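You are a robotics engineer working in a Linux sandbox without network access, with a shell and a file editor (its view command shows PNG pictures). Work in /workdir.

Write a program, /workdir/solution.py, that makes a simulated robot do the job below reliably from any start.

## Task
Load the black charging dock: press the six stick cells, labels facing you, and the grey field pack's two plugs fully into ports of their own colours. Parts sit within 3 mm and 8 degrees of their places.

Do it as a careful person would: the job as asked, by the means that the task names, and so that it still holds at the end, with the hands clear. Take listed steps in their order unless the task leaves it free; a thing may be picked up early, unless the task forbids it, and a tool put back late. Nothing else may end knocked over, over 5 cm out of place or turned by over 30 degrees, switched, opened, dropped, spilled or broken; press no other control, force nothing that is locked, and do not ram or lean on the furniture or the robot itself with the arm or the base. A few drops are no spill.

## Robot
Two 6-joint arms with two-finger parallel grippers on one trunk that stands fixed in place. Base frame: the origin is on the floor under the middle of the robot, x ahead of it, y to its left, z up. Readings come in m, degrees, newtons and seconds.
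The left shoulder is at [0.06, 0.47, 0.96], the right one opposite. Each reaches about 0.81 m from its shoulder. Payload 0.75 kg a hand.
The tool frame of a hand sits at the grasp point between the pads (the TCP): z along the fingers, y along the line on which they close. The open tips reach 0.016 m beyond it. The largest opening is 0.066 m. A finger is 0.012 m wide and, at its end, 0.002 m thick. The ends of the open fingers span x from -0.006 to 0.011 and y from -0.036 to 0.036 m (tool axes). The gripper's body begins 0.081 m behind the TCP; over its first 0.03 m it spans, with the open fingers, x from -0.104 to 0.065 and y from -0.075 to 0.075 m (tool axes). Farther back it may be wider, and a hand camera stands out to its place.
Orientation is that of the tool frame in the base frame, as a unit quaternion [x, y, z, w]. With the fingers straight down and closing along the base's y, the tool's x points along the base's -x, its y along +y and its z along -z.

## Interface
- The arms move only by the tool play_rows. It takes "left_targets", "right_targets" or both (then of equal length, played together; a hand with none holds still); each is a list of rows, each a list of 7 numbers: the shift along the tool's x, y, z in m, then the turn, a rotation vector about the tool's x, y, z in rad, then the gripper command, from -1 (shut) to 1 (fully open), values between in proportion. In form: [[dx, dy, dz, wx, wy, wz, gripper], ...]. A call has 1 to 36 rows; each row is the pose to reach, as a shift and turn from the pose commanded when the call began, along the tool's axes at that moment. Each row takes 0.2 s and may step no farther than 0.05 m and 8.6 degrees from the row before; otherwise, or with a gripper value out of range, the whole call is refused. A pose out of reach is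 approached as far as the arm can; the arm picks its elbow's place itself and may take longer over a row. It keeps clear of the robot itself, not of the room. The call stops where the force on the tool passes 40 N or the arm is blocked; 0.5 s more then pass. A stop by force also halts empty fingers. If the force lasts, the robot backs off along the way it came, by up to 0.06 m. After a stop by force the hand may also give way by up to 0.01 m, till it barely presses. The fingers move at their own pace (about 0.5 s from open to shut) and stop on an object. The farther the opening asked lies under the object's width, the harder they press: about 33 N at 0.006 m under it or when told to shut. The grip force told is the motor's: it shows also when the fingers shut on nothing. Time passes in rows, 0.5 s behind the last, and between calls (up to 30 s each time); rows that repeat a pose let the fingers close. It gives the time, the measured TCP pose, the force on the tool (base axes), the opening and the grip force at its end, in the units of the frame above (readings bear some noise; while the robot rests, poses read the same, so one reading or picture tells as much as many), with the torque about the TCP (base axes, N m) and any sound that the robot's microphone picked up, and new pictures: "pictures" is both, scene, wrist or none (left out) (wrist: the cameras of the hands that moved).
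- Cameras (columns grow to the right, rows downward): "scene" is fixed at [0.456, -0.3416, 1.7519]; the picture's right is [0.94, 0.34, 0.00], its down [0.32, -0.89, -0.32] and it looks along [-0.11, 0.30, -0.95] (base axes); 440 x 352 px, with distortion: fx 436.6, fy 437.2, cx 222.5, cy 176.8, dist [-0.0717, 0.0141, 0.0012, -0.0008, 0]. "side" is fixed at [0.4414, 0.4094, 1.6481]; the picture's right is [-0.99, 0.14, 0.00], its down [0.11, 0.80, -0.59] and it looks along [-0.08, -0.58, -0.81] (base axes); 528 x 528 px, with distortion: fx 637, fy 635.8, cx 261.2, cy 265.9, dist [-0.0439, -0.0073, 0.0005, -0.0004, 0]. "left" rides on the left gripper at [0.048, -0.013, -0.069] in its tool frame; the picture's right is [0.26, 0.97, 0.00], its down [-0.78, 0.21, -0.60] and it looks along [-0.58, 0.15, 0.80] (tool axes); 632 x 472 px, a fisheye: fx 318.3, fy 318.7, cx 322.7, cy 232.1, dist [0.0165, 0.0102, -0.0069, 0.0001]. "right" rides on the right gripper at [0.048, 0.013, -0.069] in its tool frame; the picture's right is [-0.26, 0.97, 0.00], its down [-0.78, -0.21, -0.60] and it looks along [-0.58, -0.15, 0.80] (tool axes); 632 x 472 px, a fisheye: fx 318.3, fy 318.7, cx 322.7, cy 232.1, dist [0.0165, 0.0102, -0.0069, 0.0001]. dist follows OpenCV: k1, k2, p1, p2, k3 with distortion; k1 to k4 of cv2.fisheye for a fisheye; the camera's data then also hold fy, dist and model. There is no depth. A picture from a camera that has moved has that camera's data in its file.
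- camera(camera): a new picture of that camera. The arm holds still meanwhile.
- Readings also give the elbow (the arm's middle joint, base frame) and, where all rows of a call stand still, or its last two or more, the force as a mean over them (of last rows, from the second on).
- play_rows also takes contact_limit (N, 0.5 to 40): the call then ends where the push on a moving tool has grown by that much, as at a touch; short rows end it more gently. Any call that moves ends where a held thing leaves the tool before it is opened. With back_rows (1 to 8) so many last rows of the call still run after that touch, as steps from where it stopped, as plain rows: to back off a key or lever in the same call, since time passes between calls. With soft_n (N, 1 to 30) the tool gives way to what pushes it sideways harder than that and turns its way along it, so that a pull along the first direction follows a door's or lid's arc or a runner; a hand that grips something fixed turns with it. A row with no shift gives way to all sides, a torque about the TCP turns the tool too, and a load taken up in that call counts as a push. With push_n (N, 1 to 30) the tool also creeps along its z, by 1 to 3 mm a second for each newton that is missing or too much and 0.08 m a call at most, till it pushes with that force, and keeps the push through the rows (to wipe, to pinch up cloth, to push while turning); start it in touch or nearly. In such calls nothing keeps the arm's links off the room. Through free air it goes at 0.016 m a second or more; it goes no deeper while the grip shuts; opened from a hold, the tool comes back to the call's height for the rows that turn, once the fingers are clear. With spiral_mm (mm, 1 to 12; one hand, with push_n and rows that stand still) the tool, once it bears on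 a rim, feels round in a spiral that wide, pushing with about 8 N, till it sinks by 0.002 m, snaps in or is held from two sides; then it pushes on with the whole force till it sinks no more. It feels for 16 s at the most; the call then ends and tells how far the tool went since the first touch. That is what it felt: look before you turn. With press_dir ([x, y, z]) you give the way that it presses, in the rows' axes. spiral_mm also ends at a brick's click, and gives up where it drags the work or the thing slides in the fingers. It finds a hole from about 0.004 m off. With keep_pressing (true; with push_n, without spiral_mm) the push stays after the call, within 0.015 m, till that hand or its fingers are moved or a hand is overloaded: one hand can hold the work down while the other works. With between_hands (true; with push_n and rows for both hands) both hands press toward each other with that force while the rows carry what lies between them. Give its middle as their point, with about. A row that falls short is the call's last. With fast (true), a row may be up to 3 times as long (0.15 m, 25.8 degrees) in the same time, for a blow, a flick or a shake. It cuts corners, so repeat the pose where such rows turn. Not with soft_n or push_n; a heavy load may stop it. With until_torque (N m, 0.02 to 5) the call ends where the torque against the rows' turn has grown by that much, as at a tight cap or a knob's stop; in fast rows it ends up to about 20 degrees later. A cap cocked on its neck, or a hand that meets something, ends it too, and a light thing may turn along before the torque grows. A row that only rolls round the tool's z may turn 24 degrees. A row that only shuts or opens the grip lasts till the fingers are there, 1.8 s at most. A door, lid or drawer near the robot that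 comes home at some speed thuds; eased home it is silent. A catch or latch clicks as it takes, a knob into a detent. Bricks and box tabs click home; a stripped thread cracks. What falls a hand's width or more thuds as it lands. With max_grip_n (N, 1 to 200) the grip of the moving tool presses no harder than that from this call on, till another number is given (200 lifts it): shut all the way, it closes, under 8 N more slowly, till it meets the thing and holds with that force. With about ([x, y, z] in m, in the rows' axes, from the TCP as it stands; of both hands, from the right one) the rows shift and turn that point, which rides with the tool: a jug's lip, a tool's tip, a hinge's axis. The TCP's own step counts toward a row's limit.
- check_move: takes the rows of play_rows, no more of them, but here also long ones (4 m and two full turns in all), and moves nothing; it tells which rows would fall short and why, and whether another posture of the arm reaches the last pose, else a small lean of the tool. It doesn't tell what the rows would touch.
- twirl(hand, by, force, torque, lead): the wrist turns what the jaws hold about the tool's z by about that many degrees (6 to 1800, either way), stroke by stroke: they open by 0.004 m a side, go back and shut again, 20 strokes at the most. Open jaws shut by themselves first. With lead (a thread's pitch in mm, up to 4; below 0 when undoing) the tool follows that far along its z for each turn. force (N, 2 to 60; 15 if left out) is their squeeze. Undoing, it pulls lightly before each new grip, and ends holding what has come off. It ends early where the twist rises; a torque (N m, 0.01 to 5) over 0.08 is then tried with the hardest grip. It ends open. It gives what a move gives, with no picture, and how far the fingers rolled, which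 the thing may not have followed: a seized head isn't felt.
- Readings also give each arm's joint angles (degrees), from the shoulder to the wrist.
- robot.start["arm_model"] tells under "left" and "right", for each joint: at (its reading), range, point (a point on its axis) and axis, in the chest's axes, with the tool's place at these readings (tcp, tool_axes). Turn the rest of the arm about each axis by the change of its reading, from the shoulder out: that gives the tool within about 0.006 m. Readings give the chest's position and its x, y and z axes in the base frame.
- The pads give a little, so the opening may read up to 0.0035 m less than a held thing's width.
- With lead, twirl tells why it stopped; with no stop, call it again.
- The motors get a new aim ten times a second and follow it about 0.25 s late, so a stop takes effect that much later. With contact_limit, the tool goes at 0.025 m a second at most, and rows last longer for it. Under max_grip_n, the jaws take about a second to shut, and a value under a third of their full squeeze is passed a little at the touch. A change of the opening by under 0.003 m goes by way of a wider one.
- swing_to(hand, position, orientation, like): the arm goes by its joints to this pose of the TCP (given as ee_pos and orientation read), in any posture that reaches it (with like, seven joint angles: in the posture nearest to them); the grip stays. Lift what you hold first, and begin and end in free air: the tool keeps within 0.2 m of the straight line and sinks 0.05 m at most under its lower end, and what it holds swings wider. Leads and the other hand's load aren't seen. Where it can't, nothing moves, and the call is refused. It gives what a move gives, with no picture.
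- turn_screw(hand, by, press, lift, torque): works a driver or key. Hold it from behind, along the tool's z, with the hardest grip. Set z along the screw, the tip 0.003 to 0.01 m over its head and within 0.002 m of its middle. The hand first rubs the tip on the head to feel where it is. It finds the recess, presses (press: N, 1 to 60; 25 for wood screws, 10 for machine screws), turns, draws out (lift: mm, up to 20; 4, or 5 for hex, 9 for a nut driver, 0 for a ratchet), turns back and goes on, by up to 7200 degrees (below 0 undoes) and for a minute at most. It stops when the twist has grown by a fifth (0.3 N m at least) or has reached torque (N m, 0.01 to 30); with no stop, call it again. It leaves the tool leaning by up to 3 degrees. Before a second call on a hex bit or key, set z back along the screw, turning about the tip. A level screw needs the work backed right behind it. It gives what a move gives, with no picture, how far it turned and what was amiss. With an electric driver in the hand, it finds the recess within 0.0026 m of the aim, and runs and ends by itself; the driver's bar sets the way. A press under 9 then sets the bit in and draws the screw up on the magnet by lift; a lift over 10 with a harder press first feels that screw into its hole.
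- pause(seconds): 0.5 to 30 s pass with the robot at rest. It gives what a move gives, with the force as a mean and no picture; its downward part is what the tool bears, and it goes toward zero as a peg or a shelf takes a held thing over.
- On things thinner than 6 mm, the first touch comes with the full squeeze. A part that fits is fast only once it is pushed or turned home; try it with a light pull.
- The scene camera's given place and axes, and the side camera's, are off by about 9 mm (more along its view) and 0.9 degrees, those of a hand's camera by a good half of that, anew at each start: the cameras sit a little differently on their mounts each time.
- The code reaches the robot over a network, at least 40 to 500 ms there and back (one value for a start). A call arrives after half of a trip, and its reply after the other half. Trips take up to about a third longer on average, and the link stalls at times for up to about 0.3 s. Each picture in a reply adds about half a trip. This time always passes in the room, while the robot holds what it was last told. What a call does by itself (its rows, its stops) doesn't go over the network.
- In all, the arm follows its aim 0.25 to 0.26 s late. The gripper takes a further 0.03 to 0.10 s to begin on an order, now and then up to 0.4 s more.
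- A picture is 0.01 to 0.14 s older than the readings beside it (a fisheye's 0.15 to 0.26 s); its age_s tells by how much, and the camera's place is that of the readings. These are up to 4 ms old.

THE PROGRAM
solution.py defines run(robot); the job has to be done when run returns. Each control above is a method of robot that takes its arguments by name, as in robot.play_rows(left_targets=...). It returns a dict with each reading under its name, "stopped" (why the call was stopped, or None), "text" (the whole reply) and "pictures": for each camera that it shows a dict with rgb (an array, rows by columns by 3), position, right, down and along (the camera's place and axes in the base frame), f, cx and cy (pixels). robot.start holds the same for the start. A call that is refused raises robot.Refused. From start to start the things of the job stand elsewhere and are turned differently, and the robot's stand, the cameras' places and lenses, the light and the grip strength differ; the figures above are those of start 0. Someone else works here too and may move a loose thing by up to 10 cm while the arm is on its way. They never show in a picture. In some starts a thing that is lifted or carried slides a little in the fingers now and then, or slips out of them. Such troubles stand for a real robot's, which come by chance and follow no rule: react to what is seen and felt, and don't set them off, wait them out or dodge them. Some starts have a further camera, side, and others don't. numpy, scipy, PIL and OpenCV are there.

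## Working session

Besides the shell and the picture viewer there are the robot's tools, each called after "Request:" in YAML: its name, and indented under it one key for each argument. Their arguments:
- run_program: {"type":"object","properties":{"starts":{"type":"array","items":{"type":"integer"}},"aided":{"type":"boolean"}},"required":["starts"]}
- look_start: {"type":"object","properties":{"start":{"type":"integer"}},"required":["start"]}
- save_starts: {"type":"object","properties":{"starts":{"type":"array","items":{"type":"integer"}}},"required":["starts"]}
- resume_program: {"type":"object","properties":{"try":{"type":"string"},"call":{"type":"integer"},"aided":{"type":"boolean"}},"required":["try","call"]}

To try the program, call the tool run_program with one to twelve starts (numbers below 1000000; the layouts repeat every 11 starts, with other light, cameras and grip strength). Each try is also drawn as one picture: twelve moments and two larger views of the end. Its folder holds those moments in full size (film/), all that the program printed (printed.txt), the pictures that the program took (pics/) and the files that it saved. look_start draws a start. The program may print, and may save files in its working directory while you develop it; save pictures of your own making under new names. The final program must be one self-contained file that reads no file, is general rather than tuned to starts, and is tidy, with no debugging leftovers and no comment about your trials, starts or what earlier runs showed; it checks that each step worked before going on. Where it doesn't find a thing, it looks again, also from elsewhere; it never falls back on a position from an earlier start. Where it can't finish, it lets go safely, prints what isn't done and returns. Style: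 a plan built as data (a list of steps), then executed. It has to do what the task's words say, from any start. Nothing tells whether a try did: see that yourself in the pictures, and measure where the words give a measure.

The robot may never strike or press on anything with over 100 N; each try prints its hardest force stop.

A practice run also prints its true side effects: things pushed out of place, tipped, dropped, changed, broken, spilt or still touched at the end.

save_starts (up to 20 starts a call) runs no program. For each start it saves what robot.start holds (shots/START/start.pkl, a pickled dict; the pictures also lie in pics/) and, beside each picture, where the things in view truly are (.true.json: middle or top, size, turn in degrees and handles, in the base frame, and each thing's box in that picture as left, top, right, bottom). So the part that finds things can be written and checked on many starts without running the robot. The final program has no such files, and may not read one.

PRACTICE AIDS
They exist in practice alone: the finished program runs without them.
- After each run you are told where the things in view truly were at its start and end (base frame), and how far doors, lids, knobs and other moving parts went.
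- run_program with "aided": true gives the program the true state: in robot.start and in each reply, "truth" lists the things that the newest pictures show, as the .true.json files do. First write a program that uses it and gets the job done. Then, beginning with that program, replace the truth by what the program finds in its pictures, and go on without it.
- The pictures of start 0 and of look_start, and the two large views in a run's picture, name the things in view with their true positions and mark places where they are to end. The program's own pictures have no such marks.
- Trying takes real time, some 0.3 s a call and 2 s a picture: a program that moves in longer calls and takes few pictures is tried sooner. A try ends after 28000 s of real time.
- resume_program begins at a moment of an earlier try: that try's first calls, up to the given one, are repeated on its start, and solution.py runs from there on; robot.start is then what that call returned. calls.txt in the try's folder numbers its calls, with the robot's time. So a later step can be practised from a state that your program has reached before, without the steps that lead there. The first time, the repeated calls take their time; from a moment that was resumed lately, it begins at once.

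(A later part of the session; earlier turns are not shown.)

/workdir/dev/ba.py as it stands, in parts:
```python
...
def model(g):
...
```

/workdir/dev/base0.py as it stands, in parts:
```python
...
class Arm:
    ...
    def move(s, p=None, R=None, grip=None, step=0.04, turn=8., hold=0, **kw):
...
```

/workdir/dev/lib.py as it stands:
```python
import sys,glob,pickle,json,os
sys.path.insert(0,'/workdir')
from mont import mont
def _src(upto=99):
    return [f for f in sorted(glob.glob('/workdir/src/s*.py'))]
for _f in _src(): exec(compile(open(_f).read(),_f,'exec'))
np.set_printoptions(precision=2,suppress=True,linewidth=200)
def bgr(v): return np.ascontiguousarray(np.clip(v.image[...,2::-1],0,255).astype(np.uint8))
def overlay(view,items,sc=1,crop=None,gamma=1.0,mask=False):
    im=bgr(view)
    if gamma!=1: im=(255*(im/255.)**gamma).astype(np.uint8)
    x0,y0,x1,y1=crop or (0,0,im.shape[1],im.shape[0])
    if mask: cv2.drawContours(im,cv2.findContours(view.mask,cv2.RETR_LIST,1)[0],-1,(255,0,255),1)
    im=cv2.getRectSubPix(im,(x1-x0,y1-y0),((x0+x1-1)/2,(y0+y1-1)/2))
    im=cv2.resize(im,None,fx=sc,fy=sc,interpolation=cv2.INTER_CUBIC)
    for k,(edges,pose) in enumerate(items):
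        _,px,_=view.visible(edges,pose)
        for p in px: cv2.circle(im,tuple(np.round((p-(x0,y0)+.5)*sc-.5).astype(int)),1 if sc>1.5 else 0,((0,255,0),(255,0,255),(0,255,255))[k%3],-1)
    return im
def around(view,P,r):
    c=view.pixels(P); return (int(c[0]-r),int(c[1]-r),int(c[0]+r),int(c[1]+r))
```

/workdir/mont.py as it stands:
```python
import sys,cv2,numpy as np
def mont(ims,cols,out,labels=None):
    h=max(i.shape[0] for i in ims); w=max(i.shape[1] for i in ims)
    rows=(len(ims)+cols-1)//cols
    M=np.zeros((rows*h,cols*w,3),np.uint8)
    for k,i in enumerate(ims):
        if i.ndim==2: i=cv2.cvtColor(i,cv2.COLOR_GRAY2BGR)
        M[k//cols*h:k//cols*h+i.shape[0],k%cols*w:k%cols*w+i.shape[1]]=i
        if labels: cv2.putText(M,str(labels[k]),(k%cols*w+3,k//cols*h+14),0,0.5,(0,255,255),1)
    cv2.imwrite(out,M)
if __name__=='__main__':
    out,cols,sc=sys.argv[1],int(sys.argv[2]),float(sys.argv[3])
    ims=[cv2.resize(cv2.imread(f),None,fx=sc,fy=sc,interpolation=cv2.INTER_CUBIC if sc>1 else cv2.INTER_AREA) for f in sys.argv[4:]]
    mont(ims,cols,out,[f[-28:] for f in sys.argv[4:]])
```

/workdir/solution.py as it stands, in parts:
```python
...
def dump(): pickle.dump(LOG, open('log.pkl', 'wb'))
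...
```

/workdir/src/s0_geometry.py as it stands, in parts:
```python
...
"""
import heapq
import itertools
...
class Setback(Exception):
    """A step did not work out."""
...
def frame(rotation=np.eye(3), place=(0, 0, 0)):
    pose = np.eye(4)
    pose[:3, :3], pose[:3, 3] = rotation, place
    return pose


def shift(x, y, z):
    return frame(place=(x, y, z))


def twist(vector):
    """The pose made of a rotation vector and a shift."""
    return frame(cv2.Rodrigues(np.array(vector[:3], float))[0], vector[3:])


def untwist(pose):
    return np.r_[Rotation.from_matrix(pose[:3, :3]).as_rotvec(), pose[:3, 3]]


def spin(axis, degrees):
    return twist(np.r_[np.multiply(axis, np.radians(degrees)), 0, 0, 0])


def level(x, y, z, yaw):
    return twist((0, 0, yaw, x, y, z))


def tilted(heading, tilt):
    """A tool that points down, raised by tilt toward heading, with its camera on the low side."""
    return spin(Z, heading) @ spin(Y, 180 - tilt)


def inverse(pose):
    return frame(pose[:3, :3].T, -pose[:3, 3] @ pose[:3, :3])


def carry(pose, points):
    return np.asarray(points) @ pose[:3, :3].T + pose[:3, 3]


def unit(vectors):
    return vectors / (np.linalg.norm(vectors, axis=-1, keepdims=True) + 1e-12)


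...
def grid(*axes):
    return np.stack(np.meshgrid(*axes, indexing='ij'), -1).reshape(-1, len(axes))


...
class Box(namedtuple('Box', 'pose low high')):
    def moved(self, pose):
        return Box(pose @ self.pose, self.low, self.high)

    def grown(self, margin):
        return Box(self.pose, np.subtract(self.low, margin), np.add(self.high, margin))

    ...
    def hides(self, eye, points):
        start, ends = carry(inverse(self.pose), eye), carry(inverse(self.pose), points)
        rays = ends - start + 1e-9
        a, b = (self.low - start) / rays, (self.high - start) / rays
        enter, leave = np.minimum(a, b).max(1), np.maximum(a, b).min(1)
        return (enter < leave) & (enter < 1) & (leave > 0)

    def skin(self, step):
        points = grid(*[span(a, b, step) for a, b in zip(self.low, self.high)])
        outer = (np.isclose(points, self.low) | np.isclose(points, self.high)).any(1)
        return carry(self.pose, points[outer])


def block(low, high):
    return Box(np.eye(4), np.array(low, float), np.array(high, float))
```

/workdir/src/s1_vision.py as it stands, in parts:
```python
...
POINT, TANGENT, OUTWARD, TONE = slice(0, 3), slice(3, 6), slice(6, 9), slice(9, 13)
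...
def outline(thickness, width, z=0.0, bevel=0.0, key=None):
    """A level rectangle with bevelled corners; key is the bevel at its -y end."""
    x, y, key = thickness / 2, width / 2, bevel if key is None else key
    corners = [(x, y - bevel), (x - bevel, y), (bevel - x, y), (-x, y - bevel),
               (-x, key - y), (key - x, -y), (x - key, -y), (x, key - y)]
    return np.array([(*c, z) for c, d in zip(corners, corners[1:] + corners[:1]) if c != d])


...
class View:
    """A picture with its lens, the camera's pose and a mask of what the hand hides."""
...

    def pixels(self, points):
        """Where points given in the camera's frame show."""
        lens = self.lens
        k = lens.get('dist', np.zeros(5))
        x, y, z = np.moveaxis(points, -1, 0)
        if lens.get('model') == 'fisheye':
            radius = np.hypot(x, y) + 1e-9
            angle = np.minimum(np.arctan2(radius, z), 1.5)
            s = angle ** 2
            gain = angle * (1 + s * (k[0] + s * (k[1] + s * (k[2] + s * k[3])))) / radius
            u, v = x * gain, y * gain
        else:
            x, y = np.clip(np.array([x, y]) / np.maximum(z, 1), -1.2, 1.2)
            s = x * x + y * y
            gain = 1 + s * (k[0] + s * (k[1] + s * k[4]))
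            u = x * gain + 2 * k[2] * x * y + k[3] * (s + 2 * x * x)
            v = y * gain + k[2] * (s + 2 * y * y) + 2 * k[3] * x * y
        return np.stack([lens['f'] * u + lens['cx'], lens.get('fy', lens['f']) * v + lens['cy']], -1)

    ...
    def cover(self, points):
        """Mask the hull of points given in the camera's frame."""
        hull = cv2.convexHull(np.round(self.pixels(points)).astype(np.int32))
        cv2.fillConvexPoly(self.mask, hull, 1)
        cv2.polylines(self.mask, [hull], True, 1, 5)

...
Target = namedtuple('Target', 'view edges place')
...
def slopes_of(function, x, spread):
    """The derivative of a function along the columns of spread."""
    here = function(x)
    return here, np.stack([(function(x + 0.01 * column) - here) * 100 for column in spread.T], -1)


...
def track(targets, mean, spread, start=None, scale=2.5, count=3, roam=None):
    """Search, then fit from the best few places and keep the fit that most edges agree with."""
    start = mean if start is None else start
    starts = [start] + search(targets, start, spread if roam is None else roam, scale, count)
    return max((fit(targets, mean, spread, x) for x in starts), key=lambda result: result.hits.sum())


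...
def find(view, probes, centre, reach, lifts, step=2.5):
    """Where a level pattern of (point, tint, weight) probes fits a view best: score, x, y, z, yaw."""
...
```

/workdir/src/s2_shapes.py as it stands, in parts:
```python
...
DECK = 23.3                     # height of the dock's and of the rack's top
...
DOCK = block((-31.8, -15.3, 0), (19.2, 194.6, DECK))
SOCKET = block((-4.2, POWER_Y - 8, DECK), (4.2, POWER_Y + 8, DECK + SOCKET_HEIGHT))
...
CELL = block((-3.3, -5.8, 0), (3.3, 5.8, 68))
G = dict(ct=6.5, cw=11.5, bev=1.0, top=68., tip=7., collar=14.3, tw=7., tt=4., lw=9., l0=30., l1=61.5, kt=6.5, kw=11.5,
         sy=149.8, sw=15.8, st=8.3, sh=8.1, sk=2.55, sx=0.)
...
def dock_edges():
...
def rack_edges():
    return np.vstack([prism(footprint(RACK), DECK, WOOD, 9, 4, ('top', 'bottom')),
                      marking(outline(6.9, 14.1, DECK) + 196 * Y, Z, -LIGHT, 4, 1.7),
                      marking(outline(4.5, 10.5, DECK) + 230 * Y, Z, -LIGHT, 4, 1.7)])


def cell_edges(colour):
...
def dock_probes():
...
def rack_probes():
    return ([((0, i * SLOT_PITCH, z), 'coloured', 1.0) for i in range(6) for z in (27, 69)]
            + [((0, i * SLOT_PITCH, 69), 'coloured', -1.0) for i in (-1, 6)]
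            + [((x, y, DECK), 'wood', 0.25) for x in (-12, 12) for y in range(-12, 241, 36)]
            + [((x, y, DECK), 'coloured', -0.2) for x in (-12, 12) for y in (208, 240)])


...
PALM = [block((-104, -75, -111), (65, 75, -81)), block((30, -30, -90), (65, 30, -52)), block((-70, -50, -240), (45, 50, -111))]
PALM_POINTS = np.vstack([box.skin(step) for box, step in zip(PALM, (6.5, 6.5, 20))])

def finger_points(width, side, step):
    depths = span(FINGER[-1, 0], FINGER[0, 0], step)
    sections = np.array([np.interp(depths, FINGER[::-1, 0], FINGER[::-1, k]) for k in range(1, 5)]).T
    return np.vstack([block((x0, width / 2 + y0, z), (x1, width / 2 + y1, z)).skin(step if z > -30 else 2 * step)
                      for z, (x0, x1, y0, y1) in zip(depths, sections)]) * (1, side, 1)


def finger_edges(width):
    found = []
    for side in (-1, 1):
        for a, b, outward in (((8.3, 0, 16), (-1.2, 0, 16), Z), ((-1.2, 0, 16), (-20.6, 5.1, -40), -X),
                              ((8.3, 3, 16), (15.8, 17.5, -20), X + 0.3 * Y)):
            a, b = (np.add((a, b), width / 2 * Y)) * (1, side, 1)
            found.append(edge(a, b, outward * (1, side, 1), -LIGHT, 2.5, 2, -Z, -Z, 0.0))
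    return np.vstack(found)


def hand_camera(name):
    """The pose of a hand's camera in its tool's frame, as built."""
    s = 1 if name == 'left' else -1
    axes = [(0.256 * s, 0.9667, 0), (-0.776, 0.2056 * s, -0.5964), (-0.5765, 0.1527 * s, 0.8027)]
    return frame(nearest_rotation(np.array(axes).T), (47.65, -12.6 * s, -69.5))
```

```bash
cd /workdir; sed -i "s/ct=6.5, cw=11.5, bev=1.0, top=68., tip=7., collar=14.3, tw=7., tt=4., lw=9., l0=30., l1=61.5/ct=6.8, cw=11.4, bev=1.3, top=68., tip=7., collar=14.5, tw=7., tt=4., lw=9.05, l0=29.6, l1=61.5/" src/s2_shapes.py
cat > src/s3_arm.py <<'E'


# ---------------------------------------------------------------- the arms

class Linkage:
    """One arm's joints: waist, shoulder, elbow, forearm roll, wrist bend and wrist roll."""

    LOW = np.radians([-170, -100, 17, -170, 10, -170])
    HIGH = np.radians([170, 67, 170, 170, 122, 170])

    def __init__(self, model, chest):
        points = (np.array(model['point'] + [model['tcp']]) + chest) * 1000
        self.shoulder, elbow, wrist, tcp = points[[1, 3, 5, 7]]
        self.upper, self.fore, self.hand = np.linalg.norm([elbow - self.shoulder, wrist - elbow, tcp - wrist], axis=1)
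        ahead = unit((wrist - self.shoulder) * (1, 1, 0))
        rise = elbow - self.shoulder
        self.crook = np.arctan2(rise @ ahead, rise[2]) - np.radians(model['at'][1])

    def pose(self, q):
        waist, shoulder, elbow, roll, bend, turn = q
        pitches = np.array([shoulder + self.crook, shoulder + elbow])
        out, up = np.array([np.sin(pitches), np.cos(pitches)]) @ (self.upper, self.fore)
        pose = level(*self.shoulder, waist) @ twist((0, shoulder + elbow, 0, out, 0, up))
        return pose @ level(0, 0, 0, roll) @ twist((0, bend, 0, 0, 0, 0)) @ level(0, 0, self.hand, turn)

    def joints(self, pose):
        """The joint angles for a tool pose; out of reach, the elbow comes out straight."""
        x, y, up = carry(pose, (0, 0, -self.hand)) - self.shoulder
        out, waist = np.hypot(x, y), np.arctan2(y, x)
        fold = np.arccos(np.clip((out ** 2 + up ** 2 - self.upper ** 2 - self.fore ** 2)
                                 / (2 * self.upper * self.fore), -1, 1))
        pitch = np.arctan2(out, up) - np.arctan2(self.fore * np.sin(fold), self.upper + self.fore * np.cos(fold))
        r = (level(0, 0, 0, waist) @ twist((0, pitch + fold, 0, 0, 0, 0)))[:3, :3].T @ pose[:3, :3]
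        return np.array([waist, pitch - self.crook, fold + self.crook, np.arctan2(r[1, 2], r[0, 2]),
                         np.arccos(np.clip(r[2, 2], -1, 1)), np.arctan2(r[2, 1], -r[2, 0])])

    def slack(self, q):
        """Degrees to the nearest joint limit."""
        return np.degrees(np.minimum(q - self.LOW, self.HIGH - q).min())


class Calibration:
    """A Kalman filter for where the bench, the rack, the tools and their cameras truly are."""

    BENCH, RACK = slice(0, 4), slice(4, 8)
    OFFSETS = {'left': slice(8, 14), 'right': slice(26, 32)}
    PLAY = {'left': slice(14, 20), 'right': slice(32, 38)}
    MOUNT = {'left': slice(20, 26), 'right': slice(38, 44)}
    PLAY_SIZE = np.radians([0.1, 0.15, 0.15, 0.3, 0.3, 0.3])

    def __init__(self):
        arm = np.r_[np.radians([1.3, 1.3, 1.3, 2.3, 2.3, 2.3]), self.PLAY_SIZE, np.radians([0.6] * 3), [4.5] * 3]
        self.state = np.zeros(44)
        self.covariance = np.diag(np.r_[14, 14, 16, 0.04, 4, 4, 0.3, 0.03, arm, arm] ** 2)

    def loosen(self, name, travel):
        """Forget the joints' play as an arm travels."""
        keep, part = np.ones(44), self.PLAY[name]
        keep[part] = 0.8 * np.exp(-travel / 0.5)
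        self.state *= keep
        self.covariance *= np.outer(keep, keep)
        self.covariance[part, part] += np.diag((1 - keep[part] ** 2) * self.PLAY_SIZE ** 2)

    def expect(self, measure):
        """The mean of a function of the state and the root of its covariance."""
        mean, slopes = slopes_of(measure, self.state, np.linalg.cholesky(self.covariance))
        return mean, np.linalg.cholesky(slopes @ slopes.T)

    def absorb(self, measure, result):
        """Take over a fit whose prior came from expect."""
        root = np.linalg.cholesky(self.covariance)
        for _ in range(3):
            mean, slopes = slopes_of(measure, self.state, root)
            back = np.linalg.pinv(slopes)
            self.state = self.state + root @ back @ (result.state - mean)
        kept = root @ np.c_[np.eye(44) - back @ slopes, back @ result.spread]
        self.covariance = kept @ kept.T


class Hand:
    """An arm with its gripper and camera; poses are true ones, in the bench frame."""

    # Reading minus command of a joint at rest is SAG, less DRAG times the way it last moved.
    SAG = np.radians([0.0, 1.45, 0.15, 0.2, 0.1, 0.0])
    DRAG = np.radians([0.08, 1.1, 0.2, 0.15, 0.1, 0.15])
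    WIDEST = 66.0

    def __init__(self, robot, name, calibration):
        self.robot, self.name, self.calibration = robot, name, calibration
        self.linkage = Linkage(robot.start['arm_model'][name], np.array(robot.start['chest position']))
        self.built_camera = hand_camera(name)
        self.read(robot.start)
        self.aim, self.way, self.looked = self.q.copy(), np.zeros(6), self.q.copy()
        self.opening, self.part, self.in_step = self.WIDEST, None, False

    def read(self, reply):
        turn = Rotation.from_quat(reply[self.name + '_orientation']).as_matrix()
        self.q = self.linkage.joints(frame(turn, np.array(reply[self.name + '_ee_pos']) * 1000))
        self.width = reply[self.name + '_width'] * 1000
        self.reply = reply

    def errors(self, state):
        return state[Calibration.OFFSETS[self.name]] + state[Calibration.PLAY[self.name]]

    def tool(self, q=None, state=None):
        state = self.calibration.state if state is None else state
        q = self.q if q is None else q
        return inverse(level(*state[Calibration.BENCH])) @ self.linkage.pose(q + self.errors(state))

    def mount(self, state=None):
        state = self.calibration.state if state is None else state
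        return self.built_camera @ twist(state[Calibration.MOUNT[self.name]])

    def joints(self, pose):
        state = self.calibration.state
        return self.linkage.joints(level(*state[Calibration.BENCH]) @ pose) - self.errors(state)

    def slack(self, pose):
        """How far a pose is inside the arm's range, in degrees; negative if it is outside."""
        return self.linkage.slack(self.joints(pose))

    def picture(self):
        view = View(self.robot.camera(camera=self.name)['pictures'][self.name])
        view.pose = self.tool() @ self.mount()
        return view

    def cover_fingers(self, view):
        for side in (-1, 1):
            view.cover(carry(inverse(self.mount()), finger_points(self.width, side, 12)))

    def swing(self, q):
        """Go by the joints, in free air; afterwards the commanded pose is known exactly."""
        pose = self.linkage.pose(q)
        self.read(self.robot.swing_to(hand=self.name, position=(pose[:3, 3] / 1000).tolist(),
                                      orientation=Rotation.from_matrix(pose[:3, :3]).as_quat().tolist()))
        self.aim, self.in_step = q.copy(), not self.reply['stopped']

    def play(self, aims, pace=28.0, **options):
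        """Command these joint angles in turn, at pace mm a row; False if the robot stopped."""
        path = [self.aim]
        for aim in aims:
            change = np.abs(aim - path[-1])
            travel = np.linalg.norm((self.linkage.pose(aim) - self.linkage.pose(path[-1]))[:3, 3])
            count = int(max(travel / pace, np.degrees(change.sum()) / 8, change[:3].sum() * 800 / 48)) + 1
            path += list(np.linspace(path[-1], aim, count + 1)[1:])
        grip = float(np.clip(2 * self.opening / self.WIDEST - 1, -1, 1))
        for first in range(1, len(path), 36):
            back = inverse(self.linkage.pose(self.aim))
            steps = [untwist(back @ self.linkage.pose(q)) for q in path[first:first + 36]]
            rows = [[*(step[3:] / 1000).tolist(), *step[:3].tolist(), grip] for step in steps]
            self.read(self.robot.play_rows(**{self.name + '_targets': rows}, **options))
            self.aim = path[first + len(rows) - 1]
            if self.reply['stopped']:
                self.aim, self.in_step = self.q - self.SAG, False
                return False
        return True

    def go(self, goals, pace=28.0, **options):
        """Move through joint angles, taking up each joint's friction before it has to move."""
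        aims, q = [], self.q
        for goal in goals:
            way = np.where(np.abs(goal - q) > np.radians(0.15), np.sign(goal - q), self.way)
            lag = self.SAG - way * self.DRAG
            if way[1] != self.way[1]:
                aims += [q - lag] * 2
            aims.append(goal - lag)
            q, self.way = goal, way
        return self.play(aims + aims[-1:], pace, **options)

    def glide(self, poses, pace=10.0, **options):
        """Move the tool along straight lines through these poses."""
        goals, start = [], self.tool()
        for pose in poses:
            change = untwist(inverse(start) @ pose)
            count = int(np.linalg.norm(change[3:]) / 15) + 1
            goals += [self.joints(start @ twist(change * k / count)) for k in range(1, count + 1)]
            start = pose
        return self.go(goals, pace, **options)

    def grip(self, opening, **options):
        self.opening = opening
        self.play([self.aim] * 4, **options)
E
cat > src/s4_bench.py <<'E'


# ---------------------------------------------------------------- what is known of the bench

class Part:
    """A cell or a plug.  Held, grasp is its pose in the tool's frame; else pose is its place."""

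    def __init__(self, name, edges, box, pose=None, site=None):
        self.name, self.edges, self.box = name, edges, box
        self.pose, self.site, self.grasp = pose, site, None


class Bench:
    """The two hands, the dock, the rack and the loose parts."""

    DOCK_EDGES, RACK_EDGES = dock_edges(), rack_edges()

    def __init__(self, robot):
        self.robot, self.calibration = robot, Calibration()
        self.hands = [Hand(robot, name, self.calibration) for name in ('right', 'left')]
        self.cells, self.plugs, self.views = [], [], []
        self.rack_found = False

    def rack(self):
        return level(*self.calibration.state[Calibration.RACK])

    def standing(self):
        return [part for part in self.cells + self.plugs if part.pose is not None and part.grasp is None]

    def boxes(self, but=None):
        fixed = [DOCK, SOCKET] + [RACK.moved(self.rack())] * self.rack_found
        return fixed + [part.box.moved(part.pose) for part in self.standing() if part is not but]

    def unhidden(self, view, edges, pose, boxes):
        points = carry(pose, edges[:, POINT])
        hidden = np.zeros(len(edges), bool)
        for box in boxes:
            hidden |= box.hides(view.pose[:3, 3], points)
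        return edges[~hidden]

    def lock(self, hand, view):
        """Fit a hand's picture to the dock and the rack, and learn from it; False if it fails."""
        self.calibration.loosen(hand.name, np.abs(view.q - hand.looked).max())
        hand.looked = view.q
        guess = view.pose = hand.tool(view.q) @ hand.mount()

        def measure(state):
            return np.r_[untwist(inverse(guess) @ hand.tool(view.q, state) @ hand.mount(state)), state[Calibration.RACK]]

        parts = [part.box.grown(1).moved(part.pose) for part in self.standing()]
        targets = [Target(view, self.unhidden(view, self.DOCK_EDGES, np.eye(4), parts + [SOCKET.grown(-1.5)]),
                          lambda x: inverse(guess @ twist(x[:6])))]
        if self.rack_found:
            targets.append(Target(view, self.unhidden(view, self.RACK_EDGES, self.rack(), parts + [DOCK]),
                                  lambda x: inverse(guess @ twist(x[:6])) @ level(*x[6:])))
            for cell in self.cells:
                if cell.site and cell.site[0] == 'slot' and cell.grasp is None:
                    seat = inverse(self.rack()) @ cell.pose
                    others = [box.grown(0.5) for box in self.boxes(but=cell)]
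                    targets.append(Target(view, self.unhidden(view, cell.edges, cell.pose, others)[::2],
                                          lambda x, seat=seat: inverse(guess @ twist(x[:6])) @ level(*x[6:]) @ seat))
        mean, spread = self.calibration.expect(measure)
        result = track(targets, mean, spread)
        if result.hits.sum() < 0.5 * result.sought.sum():
            score, place = find(view, dock_probes(), (0, 0, 0), (70, 70), (-24, -12, 0, 12, 24))
            start = np.r_[untwist(inverse(level(*place) @ guess) @ guess), mean[6:]]
            start[:6] = untwist(inverse(guess) @ inverse(level(*place)) @ guess)
            result = track(targets, mean, spread, start, 3.5, 4, 0.3 * spread)
        view.result, view.targets = result, targets
        if result.hits.sum() < max(30, 0.5 * result.sought.sum()):
            return False
        before = self.rack()
        self.calibration.absorb(measure, result)
        for cell in self.cells:
            if cell.site and cell.site[0] == 'slot':
                cell.pose = self.rack() @ inverse(before) @ cell.pose
        view.pose = guess @ twist(result.state[:6])
        return True

    def fit_fingers(self, hand, views):
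        """Find how the camera sits on its hand from the open fingers' outline."""
        view = views[0].copy()
        view.image, view.mask = np.max([v.image for v in views], 0), view.rim

        def measure(state):
            return state[Calibration.MOUNT[hand.name]]

        target = Target(view, finger_edges(hand.width), lambda x: inverse(hand.built_camera @ twist(x)))
        result = track([target], *self.calibration.expect(measure), scale=3.0, count=4)
        view.result, view.targets = result, [target]
        hand.finger_view = view
        if result.hits[0] < 0.45 * result.sought[0]:
            return False
        self.calibration.absorb(measure, result)
        return True

    def viewpoint(self, hand, target, heading, lean, distance):
        """A reachable tool pose from which the camera sees a point as nearly as asked."""
        options = grid([0, -15, 15, -30, 30, -50, 50, -75, 75, -105, 105], [0, 10, -10, 20, -20, 30], [1, 1.2, 1.5, 1.9, 2.4, 3])
        costs = np.abs(options[:, 0]) / 30 + np.abs(options[:, 1]) / 15 + 3 * np.log(options[:, 2])
        for turn, more, farther in options[np.argsort(costs, kind='stable')]:
            sight = tilted(heading + turn, lean + more)
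            pose = sight @ spin(Y, 20)
            pose[:3, 3] = target - distance * farther * sight[:3, 2] - pose[:3, :3] @ hand.mount()[:3, 3]
            if lean + more < 72 and hand.slack(pose) > 8 and self.clearance(hand, pose) > 25:
                return pose
        return None

    def clearance(self, hand, pose):
        points = carry(pose, np.vstack([PALM_POINTS] + [finger_points(hand.opening, s, 4) for s in (-1, 1)]))
        return points[:, 2].min() - 75
E
python3 - <<'E'
s=open('/workdir/src/s1_vision.py').read()
s=s.replace("""    def pixels(self, points):""","""    def copy(self):
        return copy.copy(self)

    def pixels(self, points):""")
open('/workdir/src/s1_vision.py','w').write(s)
s=open('/workdir/src/s0_geometry.py').read()
s=s.replace("import heapq","import copy\nimport heapq")
open('/workdir/src/s0_geometry.py','w').write(s)
s=open('/workdir/src/s3_arm.py').read()
s=s.replace("        view.pose = self.tool() @ self.mount()\n","        view.pose, view.q = self.tool() @ self.mount(), self.q\n")
open('/workdir/src/s3_arm.py','w').write(s)
s=open('/workdir/src/s4_bench.py').read()
s=s.replace("""            start = np.r_[untwist(inverse(level(*place) @ guess) @ guess), mean[6:]]
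            start[:6] = untwist(inverse(guess) @ inverse(level(*place)) @ guess)
""","""            start = np.r_[untwist(inverse(level(*place) @ guess) @ guess), mean[6:]]
""")
open('/workdir/src/s4_bench.py','w').write(s)
E
cat > dev/f1.py <<'E'
exec(open('/workdir/dev/lib.py').read())
import time
for st in range(20):
    s=pickle.load(open(f'shots/{st}/start.pkl','rb')); th=json.load(open(f'shots/{st}/pics/000_scene.true.json'))['things']
    c=[t['centre'] for t in th if t['name']=='stick cell']
    o=''
    for cam in ('scene','side'):
        if cam not in s['pictures']: continue
        v=View(s['pictures'][cam]); t=time.time()
        sc,p=find(v,dock_probes(),(500,-50,870),(250,400),(-40,0,40))
        sr,r=find(v,rack_probes(),(p[0],p[1],p[2]),(250,250),(0,))
        o+=f' | {cam} {sc:.2f} {p} rack {sr:.2f} {(r-p)} {time.time()-t:.1f}'
    print(st,c and (c[0][0]+.136,round(min(x[1] for x in c)+.014,3)),o)
E
python3 dev/f1.py
```

```text
0 (0.571, -0.176)  | scene 0.91 [ 580. -170.  830.    0.] rack 0.61 [ -5. -15.   0.   0.] 0.3 | side 0.94 [ 570.  -212.5  830.     0. ] rack 0.81 [-142.5   -20.      0.      0.03] 0.3
1 (0.521, -0.026)  | scene 0.95 [517.5 -45.  830.    0. ] rack 0.63 [-142.5  -15.     0.     0. ] 0.3 | side 0.87 [502.5  -2.5 830.    0. ] rack 0.62 [-142.5   -17.5     0.     -0.03] 0.3
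2 (0.47100000000000003, -0.076)  | scene 0.92 [457.5 -77.5 870.    0. ] rack 0.66 [-137.5  -15.     0.     0. ] 0.3 | side 0.80 [460. -75. 870.   0.] rack 0.81 [-137.5  -12.5    0.     0. ] 0.3
3 (0.571, -0.226)  | scene 0.91 [ 585.  -217.5  870.     0. ] rack 0.57 [-132.5  -15.     0.     0. ] 0.3 | side 0.92 [ 585. -215.  870.    0.] rack 0.64 [-137.5  -12.5    0.     0. ] 0.3
4 (0.521, -0.126)  | scene 0.93 [ 532.5 -150.   830.     0. ] rack 0.69 [-140.   -12.5    0.     0. ] 0.3 | side 0.97 [535.  -67.5 830.    0. ] rack 0.77 [-142.5  -12.5    0.     0. ] 0.3
5 (0.47100000000000003, -0.226)  | scene 0.96 [ 485.  -237.5  830.     0. ] rack 0.73 [-140.  -15.    0.    0.] 0.2 | side 0.96 [ 510. -215.  830.    0.] rack 0.80 [-142.5  -15.     0.     0. ] 0.3
6 (0.47100000000000003, 0.024)  | scene 0.85 [442.5  25.  830.    0. ] rack 0.61 [  0.  -42.5   0.    0. ] 0.2 | side 0.88 [465.  -5. 830.   0.] rack 0.71 [-142.5   -15.      0.      0.03] 0.3
7 (0.47100000000000003, -0.076)  | scene 0.85 [467.5 -62.5 830.    0. ] rack 0.61 [  0.  -42.5   0.    0. ] 0.3 | side 0.95 [472.5 -80.  870.    0. ] rack 0.80 [-135.   -17.5    0.     0. ] 0.3
8 (0.47100000000000003, -0.226)  | scene 0.95 [ 505.  -222.5  830.     0. ] rack 0.58 [-142.5  -15.     0.     0. ] 0.3 | side 0.96 [ 507.5 -200.   830.     0. ] rack 0.73 [-142.5   -15.      0.      0.03] 0.3
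9 (0.521, -0.176)  | scene 0.82 [ 537.5 -190.   830.     0. ] rack 0.60 [  0.  -32.5   0.    0. ] 0.3 | side 0.95 [ 542.5 -212.5  830.     0. ] rack 0.75 [-142.5  -17.5    0.     0. ] 0.2
10 (0.571, -0.176)  | scene 0.94 [ 577.5 -182.5  830.     0. ] rack 0.62 [  5.   -45.     0.     0.07] 0.2 | side 0.96 [ 575.  -167.5  870.     0. ] rack 0.88 [-135.  -15.    0.    0.] 0.3
11 (0.571, -0.176)  | scene 0.88 [ 577.5 -167.5  830.     0. ] rack 0.69 [-145.    -12.5     0.     -0.03] 0.3 | side 0.89 [ 552.5 -152.5  830.     0. ] rack 0.74 [-145.    -15.      0.     -0.03] 0.3
12 (0.521, -0.026)  | scene 0.91 [532.5 -10.  870.    0. ] rack 0.70 [-137.5  -15.     0.     0. ] 0.3 | side 0.93 [512.5 -62.5 830.    0. ] rack 0.82 [-142.5  -15.     0.     0. ] 0.3
13 (0.47100000000000003, -0.076)  | scene 0.86 [475.  -87.5 830.    0. ] rack 0.59 [  0. -40.   0.   0.] 0.2 | side 0.87 [475.  -37.5 830.    0. ] rack 0.56 [-142.5   -15.      0.     -0.03] 0.3
14 (0.571, -0.226)  | scene 0.96 [ 577.5 -227.5  870.     0. ] rack 0.59 [-137.5  -15.     0.     0. ] 0.3 | side 0.82 [ 537.5 -237.5  830.     0. ] rack 0.72 [-142.5   -15.      0.      0.03] 0.3
15 (0.521, -0.126)  | scene 0.90 [ 525. -130.  830.    0.] rack 0.72 [-142.5  -15.     0.     0. ] 0.2 | side 0.96 [522.5 -87.5 830.    0. ] rack 0.79 [-145.  -10.    0.    0.] 0.3
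16 (0.47100000000000003, -0.226)  | scene 0.95 [ 457.5 -235.   870.     0. ] rack 0.65 [-135.  -15.    0.    0.] 0.2 | side 0.96 [ 477.5 -257.5  830.     0. ] rack 0.82 [-142.5  -17.5    0.     0. ] 0.3
17 (0.47100000000000003, 0.024)  | scene 0.88 [477.5  45.  830.    0. ] rack 0.62 [  0.   -12.5    0.    -0.03] 0.2 | side 0.92 [472.5  30.  870.    0. ] rack 0.90 [-137.5  -17.5    0.     0. ] 0.3
18 (0.47100000000000003, -0.076)  | scene 0.93 [455.  -57.5 830.    0. ] rack 0.61 [  0.   -10.     0.    -0.03] 0.3 | side 0.95 [470. -95. 830.   0.] rack 0.89 [-142.5  -15.     0.     0. ] 0.3
19 (0.47100000000000003, -0.226)  | scene 0.96 [ 482.5 -217.5  870.     0. ] rack 0.59 [-130.    -15.      0.      0.03] 0.3 | side 0.68 [ 452.5 -212.5  830.     0. ] rack 0.66 [-145.    -12.5     0.     -0.03] 0.3
```

```bash
cd /workdir; python3 - <<'E'
s=open('/workdir/src/s4_bench.py').read()
s=s[:s.index("    def clearance(self, hand, pose):")]
s+='''    def clearance(self, hand, pose, opening=None, load=None, but=None):
        """The least distance from a hand at a tool pose, and from its load, to anything else."""
        points = hand_points(round(max(hand.width, hand.opening) if opening is None else opening))
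        if hand.part and opening is None:
            load, but = hand.part.box.moved(hand.mount() @ hand.part.grasp), hand.part
        points = carry(pose, points if load is None else np.vstack([points, load.skin(4)]))
        low = points[points[:, 2] < 200]
        if not len(low):
            return 40.0
        return min(low[:, 2].min(), *(box.distance(low).min() for box in self.boxes(but) + self.UNSEEN))

    def travel(self, hand, pose):
        """Lift by the shoulder as far as needed, move over and come down to a pose."""
        ends = hand.q, hand.joints(pose)
        wanted = min(22, *(self.clearance(hand, hand.tool(q)) - 1.5 for q in ends))
        for height in (0, 90, 120, 150, 180, 220, 270):
            first, last = (hand.raised(q, height) for q in ends)
            count = int(np.abs(last - first).max() / 0.04) + 2
            if all(self.clearance(hand, hand.tool(q)) >= wanted for q in np.linspace(first, last, count)):
                break
        if not hand.in_step:
            hand.go([hand.raised(first, 170)])
            hand.swing(hand.q - hand.SAG)
        above = hand.raised(last, pose[2, 3] + 8)
        if not hand.go([first, first, above, above, ends[1]]):
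            raise Setback(f'the {hand.name} arm was stopped: {hand.reply["stopped"]}')

    def park(self, hand):
        side = np.sign(hand.linkage.shoulder[1])
        rest = shift(*hand.linkage.shoulder + (215, -50 * side, 190)) @ tilted(0, 0)
        rest = inverse(level(*self.calibration.state[Calibration.BENCH])) @ rest
        if np.linalg.norm((rest - hand.tool())[:3, 3]) > 50:
            self.travel(hand, rest)

    def look(self, hand):
        """Take a picture with a hand's camera, follow its load and lock on to the bench."""
        view = hand.picture()
        hand.cover_fingers(view)
        view.holds = bool(hand.part) and self.follow_load(hand, view)
        view.locked = self.lock(hand, view)
        return view

    def follow_load(self, hand, view):
        part = hand.part
        pinch = shift(*carry(inverse(hand.mount() @ part.grasp), PAD))
        target = Target(view, part.edges, lambda x: part.grasp @ pinch @ twist(x) @ inverse(pinch))
        result = track([target], np.zeros(6), np.diag([0.04, 0.04, 0.04, 1.0, 1.0, 1.5]), count=2)
        view.load = (part.edges, target.place(result.state), result, view.mask.copy())
        found = result.hits[0] > 0.55 * result.sought[0]
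        if found:
            part.grasp = target.place(result.state)
        view.cover(carry(part.grasp, part.box.skin(12)))
        return found
'''
s=s.replace('''    DOCK_EDGES, RACK_EDGES = dock_edges(), rack_edges()
''','''    DOCK_EDGES, RACK_EDGES = dock_edges(), rack_edges()
    # Beside and behind the work area other things stand, so the hands keep high there.
    UNSEEN = [block((-170, -700, 0), (600, -135, 155)), block((110, -700, 0), (600, 900, 155))]
''')
s=s.replace("grasp is its pose in the tool's frame","grasp is its pose in the hand camera's frame")
open('/workdir/src/s4_bench.py','w').write(s)
s=open('/workdir/src/s3_arm.py').read()
s=s.replace('''    def picture(self):''','''    def raised(self, q, height):
        """These joint angles with the shoulder drawn back until the tool is that high."""
        q = q.copy()
        while self.tool(q)[2, 3] < height and q[1] > -1:
            q[1] -= 0.01
        return q

    def picture(self):''')
open('/workdir/src/s3_arm.py','w').write(s)
s=open('/workdir/src/s2_shapes.py').read()
s=s.replace('''def finger_edges(width):''','''@functools.lru_cache(maxsize=None)
def hand_points(width):
    return np.vstack([PALM_POINTS] + [finger_points(width, side, 2.5) for side in (-1, 1)])


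def finger_edges(width):''').replace("PALM_POINTS = ","PAD = np.array([3.0, 0, 7.0])    # where a part is pinched\nPALM_POINTS = ")
open('/workdir/src/s2_shapes.py','w').write(s)
s=open('/workdir/src/s0_geometry.py').read()
s=s.replace("import heapq","import functools\nimport heapq")
open('/workdir/src/s0_geometry.py','w').write(s)
E
cat > src/s5_survey.py <<'E'


# ---------------------------------------------------------------- survey

BENCH_REGION = (500, -50, 870), (250, 400)      # middle and half size of where the dock is sought
SURVEY_SIGHTS = [((-50, 90, 0), 0, 15, 290), ((-90, 170, 20), -10, 40, 240),
                 ((-100, 60, 20), 35, 45, 220), ((-100, 110, 20), -35, 45, 220)]


def find_dock(bench):
    """Seek the dock with the room's cameras, then with the hands' cameras."""
    def views():
        for camera in bench.robot.start['pictures']:
            if camera not in ('left', 'right'):
                yield View(bench.robot.camera(camera=camera)['pictures'][camera])
        for hand, y in itertools.product(bench.hands, (200, 50)):
            side = np.sign(hand.linkage.shoulder[1])
            hand.go([hand.linkage.joints(shift(400, side * y, 1150) @ tilted(0, 10))])
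            yield View(bench.robot.camera(camera=hand.name)['pictures'][hand.name])
            bench.park(hand)

    bench.calibration.state[Calibration.BENCH] = *BENCH_REGION[0], 0
    for hand in bench.hands:
        hand.go([hand.raised(hand.q, 260)])
        bench.park(hand)
    for view in views():
        score, place = find(view, dock_probes(), *BENCH_REGION, [0])
        if score > 0.6:
            bench.calibration.state[Calibration.BENCH] = place
            return
    raise Setback('the dock was not found')


def find_rack(bench, views):
    finds = []
    for view in views:
        view = view.copy()
        view.mask = view.mask.copy()
        view.cover(carry(inverse(view.pose), DOCK.skin(25)))
        finds.append(find(view, rack_probes(), (-100, 0, 0), (180, 250), [0], 2.0))
    score, place = max(finds, key=lambda found: found[0])
    print('rack', [(round(float(s), 2), p.round(2)) for s, p in finds])
    if score > 0.6:
        bench.calibration.state[Calibration.RACK], bench.rack_found = place, True


def survey(bench, hand):
    """Look at the bench from several sides to calibrate a hand."""
    views = []
    for target, heading, lean, distance in SURVEY_SIGHTS:
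        pose = bench.viewpoint(hand, np.array(target), heading, lean, distance)
        if pose is not None:
            bench.travel(hand, pose)
            views.append(hand.picture())
    print('fingers', bench.fit_fingers(hand, views), bench.calibration.state[Calibration.MOUNT[hand.name]])
    locked = []
    for view in views:
        hand.cover_fingers(view)
        if bench.lock(hand, view):
            locked.append(view)
    if not bench.rack_found:
        find_rack(bench, locked)
        for view in locked:
            bench.lock(hand, view)
    bench.views += locked
E
cat > dev/hooks.py <<'E'


# ================= development hooks (not part of the final program)
import pickle, time as _time
np.set_printoptions(precision=2, suppress=True, linewidth=200)
DEV = dict(views=[], moves=[], n=0, tag='')
def _pack(view):
    return dict(png=cv2.imencode('.png', view.image[..., :3].astype(np.uint8))[1], lens=view.lens, pose=view.pose.copy(),
                mask=cv2.imencode('.png', view.mask)[1], q=getattr(view, 'q', None))
_lock = Bench.lock
def _lock_hook(self, hand, view):
    ok = _lock(self, hand, view)
    r = view.result
    e = dict(_pack(view), tag=DEV['tag'], hand=hand.name, ok=ok, call=getattr(view, 'call', -1), width=hand.width, mount=hand.mount(), state=self.calibration.state.copy(),
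             items=[(t.edges.astype(np.float32), t.place(r.state)) for t in view.targets], aim=hand.aim.copy(), rack=self.rack())
    s = ''
    if hasattr(view, 'load'):
        e['load'] = view.load[0].astype(np.float32), view.load[1]
        s = f' load {view.load[2].hits}/{view.load[2].sought} {np.degrees(view.load[2].state[:3])}{view.load[2].state[3:]} at {untwist(view.pose @ view.load[1])[3:]}'
    print(f'  [v{len(DEV["views"])} c{e["call"]}] {hand.name} lock {ok} {r.hits.sum()}/{r.sought.sum()} {np.degrees(r.state[:3])}{r.state[3:6]}' + s)
    DEV['views'].append(e)
    return ok
Bench.lock = _lock_hook
_picture = Hand.picture
def _picture_hook(self):
    v = _picture(self); v.call = DEV['n']; return v
Hand.picture = _picture_hook
_play = Hand.play
def _play_hook(self, aims, pace=28.0, **o):
    q0, a0 = self.q.copy(), self.aim.copy()
    ok = _play(self, aims, pace, **o)
    DEV['moves'].append(dict(hand=self.name, q0=q0, aim0=a0, q=self.q.copy(), aim=self.aim.copy(), way=self.way.copy(), tag=DEV['tag'], ok=ok, n=DEV['n'], in_step=self.in_step))
    return ok
Hand.play = _play_hook
class _Robot:
    def __init__(s, robot): s._r = robot
    def __getattr__(s, k):
        a = getattr(s._r, k)
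        if not callable(a) or k == 'Refused': return a
        def call(**kw):
            DEV['n'] += 1
            r = a(**kw)
            extra = [l for l in r['text'].split('\n') if not l.startswith(('time_s', 'left', 'right', 'chest', 'taken', 'truth', 'pictures'))] if k != 'camera' else []
            if r.get('stopped') or extra: print(f'  !! c{DEV["n"]} {k}', r.get('stopped'), [x[:200] for x in extra])
            if r.get('truth'): DEV['truth'] = r['truth']; DEV.setdefault('truths', []).append((DEV['n'], r['truth']))
            return r
        return call
_run = run
def run(robot):
    t = _time.process_time()
    try:
        _run(_Robot(robot))
    finally:
        print('calls', DEV['n'], 'views', len(DEV['views']), 'cpu', round(_time.process_time() - t))
        pickle.dump(DEV, open('log.pkl', 'wb'))
E
cat > dev/x1.py <<'E'


def run(robot):
    bench = Bench(robot)
    find_dock(bench)
    print('bench', bench.calibration.state[:4])
    hand = bench.hands[0]
    survey(bench, hand)
    print(bench.calibration.state[:26])
    for i, (c, yaw) in enumerate((('red', 0), ('blue', 90), ('blue', 0), ('red', 180), ('red', 90), ('blue', 0))):
        bench.cells.append(Part(c, cell_edges(c), CELL, bench.rack() @ shift(0, 32 * i, 4) @ spin(Z, yaw), ('slot', i)))
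    for ci, port, step in ((0, 1, 0.25), (2, 3, 0.25)):
        cell = bench.cells[ci]
        G_ = shift(0, 0, 50) @ tilted(0, 45) @ shift(*-PAD)
        hand.opening = 24
        bench.travel(hand, shift(-20, 0, 25) @ cell.pose @ G_)
        bench.look(hand)
        hand.glide([cell.pose @ G_]); bench.look(hand)
        print('pre-grasp err', untwist(inverse(cell.pose @ G_) @ hand.tool()))
        hand.glide([cell.pose @ G_]); bench.look(hand)
        print('pre-grasp err', untwist(inverse(cell.pose @ G_) @ hand.tool()))
        hand.grip(0)
        print('width', hand.width)
        cell.grasp, hand.part, cell.site = inverse(hand.tool() @ hand.mount()) @ cell.pose, cell, None
        bench.look(hand)
        hand.glide([shift(0, 0, 36) @ hand.tool()]); bench.look(hand)
        def at(): return hand.tool() @ hand.mount() @ cell.grasp
        def tool_for(pose): return pose @ inverse(hand.mount() @ cell.grasp)
        seat = shift(0, 24 * port, DECK)
        bench.travel(hand, tool_for(shift(0, 0, 14) @ seat)); bench.look(hand)
        for k in range(3):
            hand.go([hand.joints(tool_for(shift(0, 0, 4) @ seat))]); print('hover', untwist(inverse(seat) @ at()), np.degrees(hand.q - hand.aim)); bench.look(hand)
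        for k in range(8):
            e = hand.joints(tool_for(shift(0, 0, 3) @ seat)) - hand.q
            hand.play([hand.aim + e] * 2); p = untwist(inverse(seat) @ at()); print('nudge', np.degrees(e), p[3:], np.degrees(hand.q - hand.aim))
            if k < 3 or np.hypot(*p[3:5]) < 0.3: bench.look(hand)
            if k >= 3 and np.hypot(*untwist(inverse(seat) @ at())[3:5]) < 0.3: break
        for k in range(22):
            hand.play([hand.aim + np.radians([0, step, 0, 0, 0, 0])] * 2)
            print('push', k, untwist(inverse(seat) @ at())[3:], np.degrees(hand.q - hand.aim), hand.reply['right_ft_force'])
            if k % 3 == 2: bench.look(hand)
        hand.play([hand.q - hand.SAG]); bench.look(hand)
        cell.pose, cell.grasp, hand.part = at(), None, None
        hand.grip(17); bench.look(hand)
        hand.glide([shift(-25, 0, 25) @ hand.tool()]); bench.look(hand)
    bench.park(hand)
E
cat > mk.sh <<'E'
#!/bin/sh
# mk.sh [experiment file] : development build
cd /workdir; cat src/s*.py $1 dev/hooks.py > solution.py; python3 -c "import solution"
E
chmod +x mk.sh; ./mk.sh dev/x1.py
```

```text
(no output)
```

Request:
run_program:
  starts: [4]
  aided: true

```text
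start 4: the program ran to its end; ended at 262 s after 149 calls; force stops 0; side effects: none; picture: runs/006_start4/film.png
truly, at the start (base frame, m): stick cell middle [0.385, -0.044, 0.906], turned 90.0 degrees; stick cell middle [0.385, 0.02, 0.906], turned -90.0 degrees; stick cell middle [0.385, -0.076, 0.906], turned -90.0 degrees; stick cell middle [0.385, -0.14, 0.906], turned -90.0 degrees; stick cell middle [0.385, -0.012, 0.906], turned 0.0 degrees; stick cell middle [0.385, -0.108, 0.906], turned 0.0 degrees; field pack plug middle [0.425, 0.114, 0.883], turned -75.0 degrees; balance plug middle [0.423, 0.147, 0.879], turned -143.0 degrees; spinner middle [0.46, -0.345, 0.998], turned -90.0 degrees; balance lead middle [0.404, 0.169, 0.89]; field pack lead middle [0.436, 0.116, 0.893]; cracked airscrew middle [0.46, -0.345, 0.971], turned -65.0 degrees; field pack middle [0.515, 0.18, 0.882], turned -164.0 degrees; speed controller board middle [0.64, -0.16, 0.882], turned -90.0 degrees; new airscrew middle [0.45, -0.48, 0.89], turned 0.0 degrees; nut driver middle [0.605, -0.03, 0.877], turned 180.0 degrees
truly, at the end (base frame, m): stick cell middle [0.385, -0.044, 0.906], turned 90.0 degrees; stick cell middle [0.385, 0.02, 0.906], turned -90.0 degrees; stick cell middle [0.523, -0.053, 0.92], turned -88.0 degrees; stick cell middle [0.523, -0.101, 0.92], turned -88.0 degrees; stick cell middle [0.385, -0.012, 0.906], turned 0.0 degrees; stick cell middle [0.385, -0.108, 0.906], turned 0.0 degrees; field pack plug middle [0.425, 0.114, 0.883], turned -75.0 degrees; balance plug middle [0.423, 0.147, 0.879], turned -143.0 degrees; spinner middle [0.46, -0.345, 0.998], turned -90.0 degrees; cracked airscrew middle [0.46, -0.345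, 0.971], turned -65.0 degrees; new airscrew middle [0.45, -0.48, 0.89], turned 0.0 degrees; scrap tray middle [0.455, -0.577, 0.88], turned -90.0 degrees; balance lead middle [0.404, 0.169, 0.89]; flight battery middle [0.608, 0.429, 0.883], turned -91.0 degrees; field pack lead middle [0.436, 0.116, 0.893]; tape measure middle [0.554, 0.604, 0.881], turned -114.0 degrees
truly, parts that move: pitch stick turns from 0 (shut) to 27 (open) degrees: -0 at the start, -0 to -0 on the way, -0 at the end
 [-0.22 72.19 21.55]
push 6 [-0.23  0.15 -2.16] [-0.05 -0.84  0.67  0.01 -0.28 -0.2 ] [-2.0, 0.5, 9.2]
push 7 [-0.33  0.09 -3.05] [ 0.03 -0.99  0.71 -0.26 -0.27 -0.2 ] [-5.4, -5.3, 9.3]
  !! c123 play_rows None ['heard: snap']
push 8 [-0.04  0.12 -6.37] [ 0.05 -0.79  0.5  -0.38 -0.17  0.02] [-8.3, -10.0, 6.0]
  [v45 c124] right lock True 218/218 [-0.04 -0.01  0.04][0.03 0.12 0.01] load [68]/[87] [-0.26  0.16  0.44][-0.13  0.06  0.07] at [-0.2  71.97 17.08]
push 9 [-0.1  -0.03 -6.32] [ 0.04 -1.02  0.49 -0.37 -0.18  0.02] [-4.6, -4.7, 10.5]
push 10 [-0.08 -0.05 -6.31] [ 0.07 -1.18  0.33 -0.41 -0.01 -0.01] [-5.4, -2.9, 11.9]
push 11 [ 0.94  0.13 -6.39] [ 0.1  -1.12 -0.17 -0.57  0.3  -0.08] [-10.1, -10.9, 10.8]
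  [v46 c128] right lock True 217/218 [-0.02  0.01  0.03][ 0.05  0.02 -0.03] load [66]/[87] [-0.29  1.24 -0.21][-0.03 -0.04  0.04] at [-0.2  71.92 16.94]
push 12 [-0.1  -0.03 -6.36] [ 0.09 -1.36 -0.18 -0.55  0.26 -0.21] [-3.0, -1.8, 14.0]
push 13 [ 0.33  0.17 -6.46] [ 0.08 -1.52 -0.31 -0.57  0.27 -0.23] [-0.8, 1.1, 16.7]
push 14 [ 1.53  0.09 -6.55] [-0.01 -1.68 -0.4  -0.62  0.1  -0.48] [-10.4, -12.6, 14.8]
  [v47 c132] right lock True 215/217 [-0.03 -0.07  0.03][ 0.11 -0.02 -0.11] load [69]/[88] [-0.32  1.8  -0.37][ 0.02 -0.03  0.12] at [-0.16 71.8  16.9 ]
push 15 [ 0.05 -0.27 -6.39] [ 0.01 -1.81 -0.62 -0.66  0.32 -0.43] [-3.3, -2.3, 17.7]
push 16 [ 0.65 -0.15 -6.39] [-0.   -2.   -0.68 -0.77  0.27 -0.38] [-10.7, -12.3, 16.2]
push 17 [ 0.76 -0.32 -6.38] [ 0.02 -2.15 -0.85 -0.82  0.47 -0.3 ] [-2.0, -2.2, 19.6]
  [v48 c136] right lock True 213/216 [-0.03  0.07 -0.04][ 0.01 -0.16 -0.01] load [68]/[88] [0.14 1.13 0.25][-0.03 -0.    0.1 ] at [-0.24 71.9  16.91]
push 18 [ 1.28 -0.08 -7.1 ] [ 0.02 -2.41 -0.47 -1.48 -0.1   0.03] [2.2, 4.8, 23.8]
push 19 [ 1.48 -0.18 -7.1 ] [-0.01 -2.65 -0.5  -1.47 -0.11  0.  ] [-1.4, -0.3, 22.2]
push 20 [ 1.48 -0.23 -7.09] [-0.02 -2.92 -0.45 -1.46 -0.17 -0.11] [-6.1, -8.2, 20.5]
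  [v49 c140] right lock True 213/215 [-0.05 -0.03  0.05][ 0.12  0.29 -0.06] load [67]/[88] [0.19 1.84 0.07][-0.3 -0.   0.3] at [-0.39 71.97 16.98]
push 21 [-0.1  -0.05 -6.42] [-0.02 -3.2  -0.34 -1.59 -0.32 -0.1 ] [1.2, 2.6, 26.7]
  [v50 c143] right lock True 214/215 [-0.07  0.05 -0.07][ 0.07  0.11 -0.06] load [72]/[88] [-0.02  0.49  0.13][-0.05  0.03  0.11] at [-0.42 71.96 17.28]
  [v51 c145] right lock True 217/219 [-0.02 -0.04 -0.01][-0.14 -0.02  0.01]
  [v52 c147] right lock True 223/225 [-0.04 -0.    0.01][ 0.16 -0.23  0.  ]
calls 149 views 53 cpu 22
```

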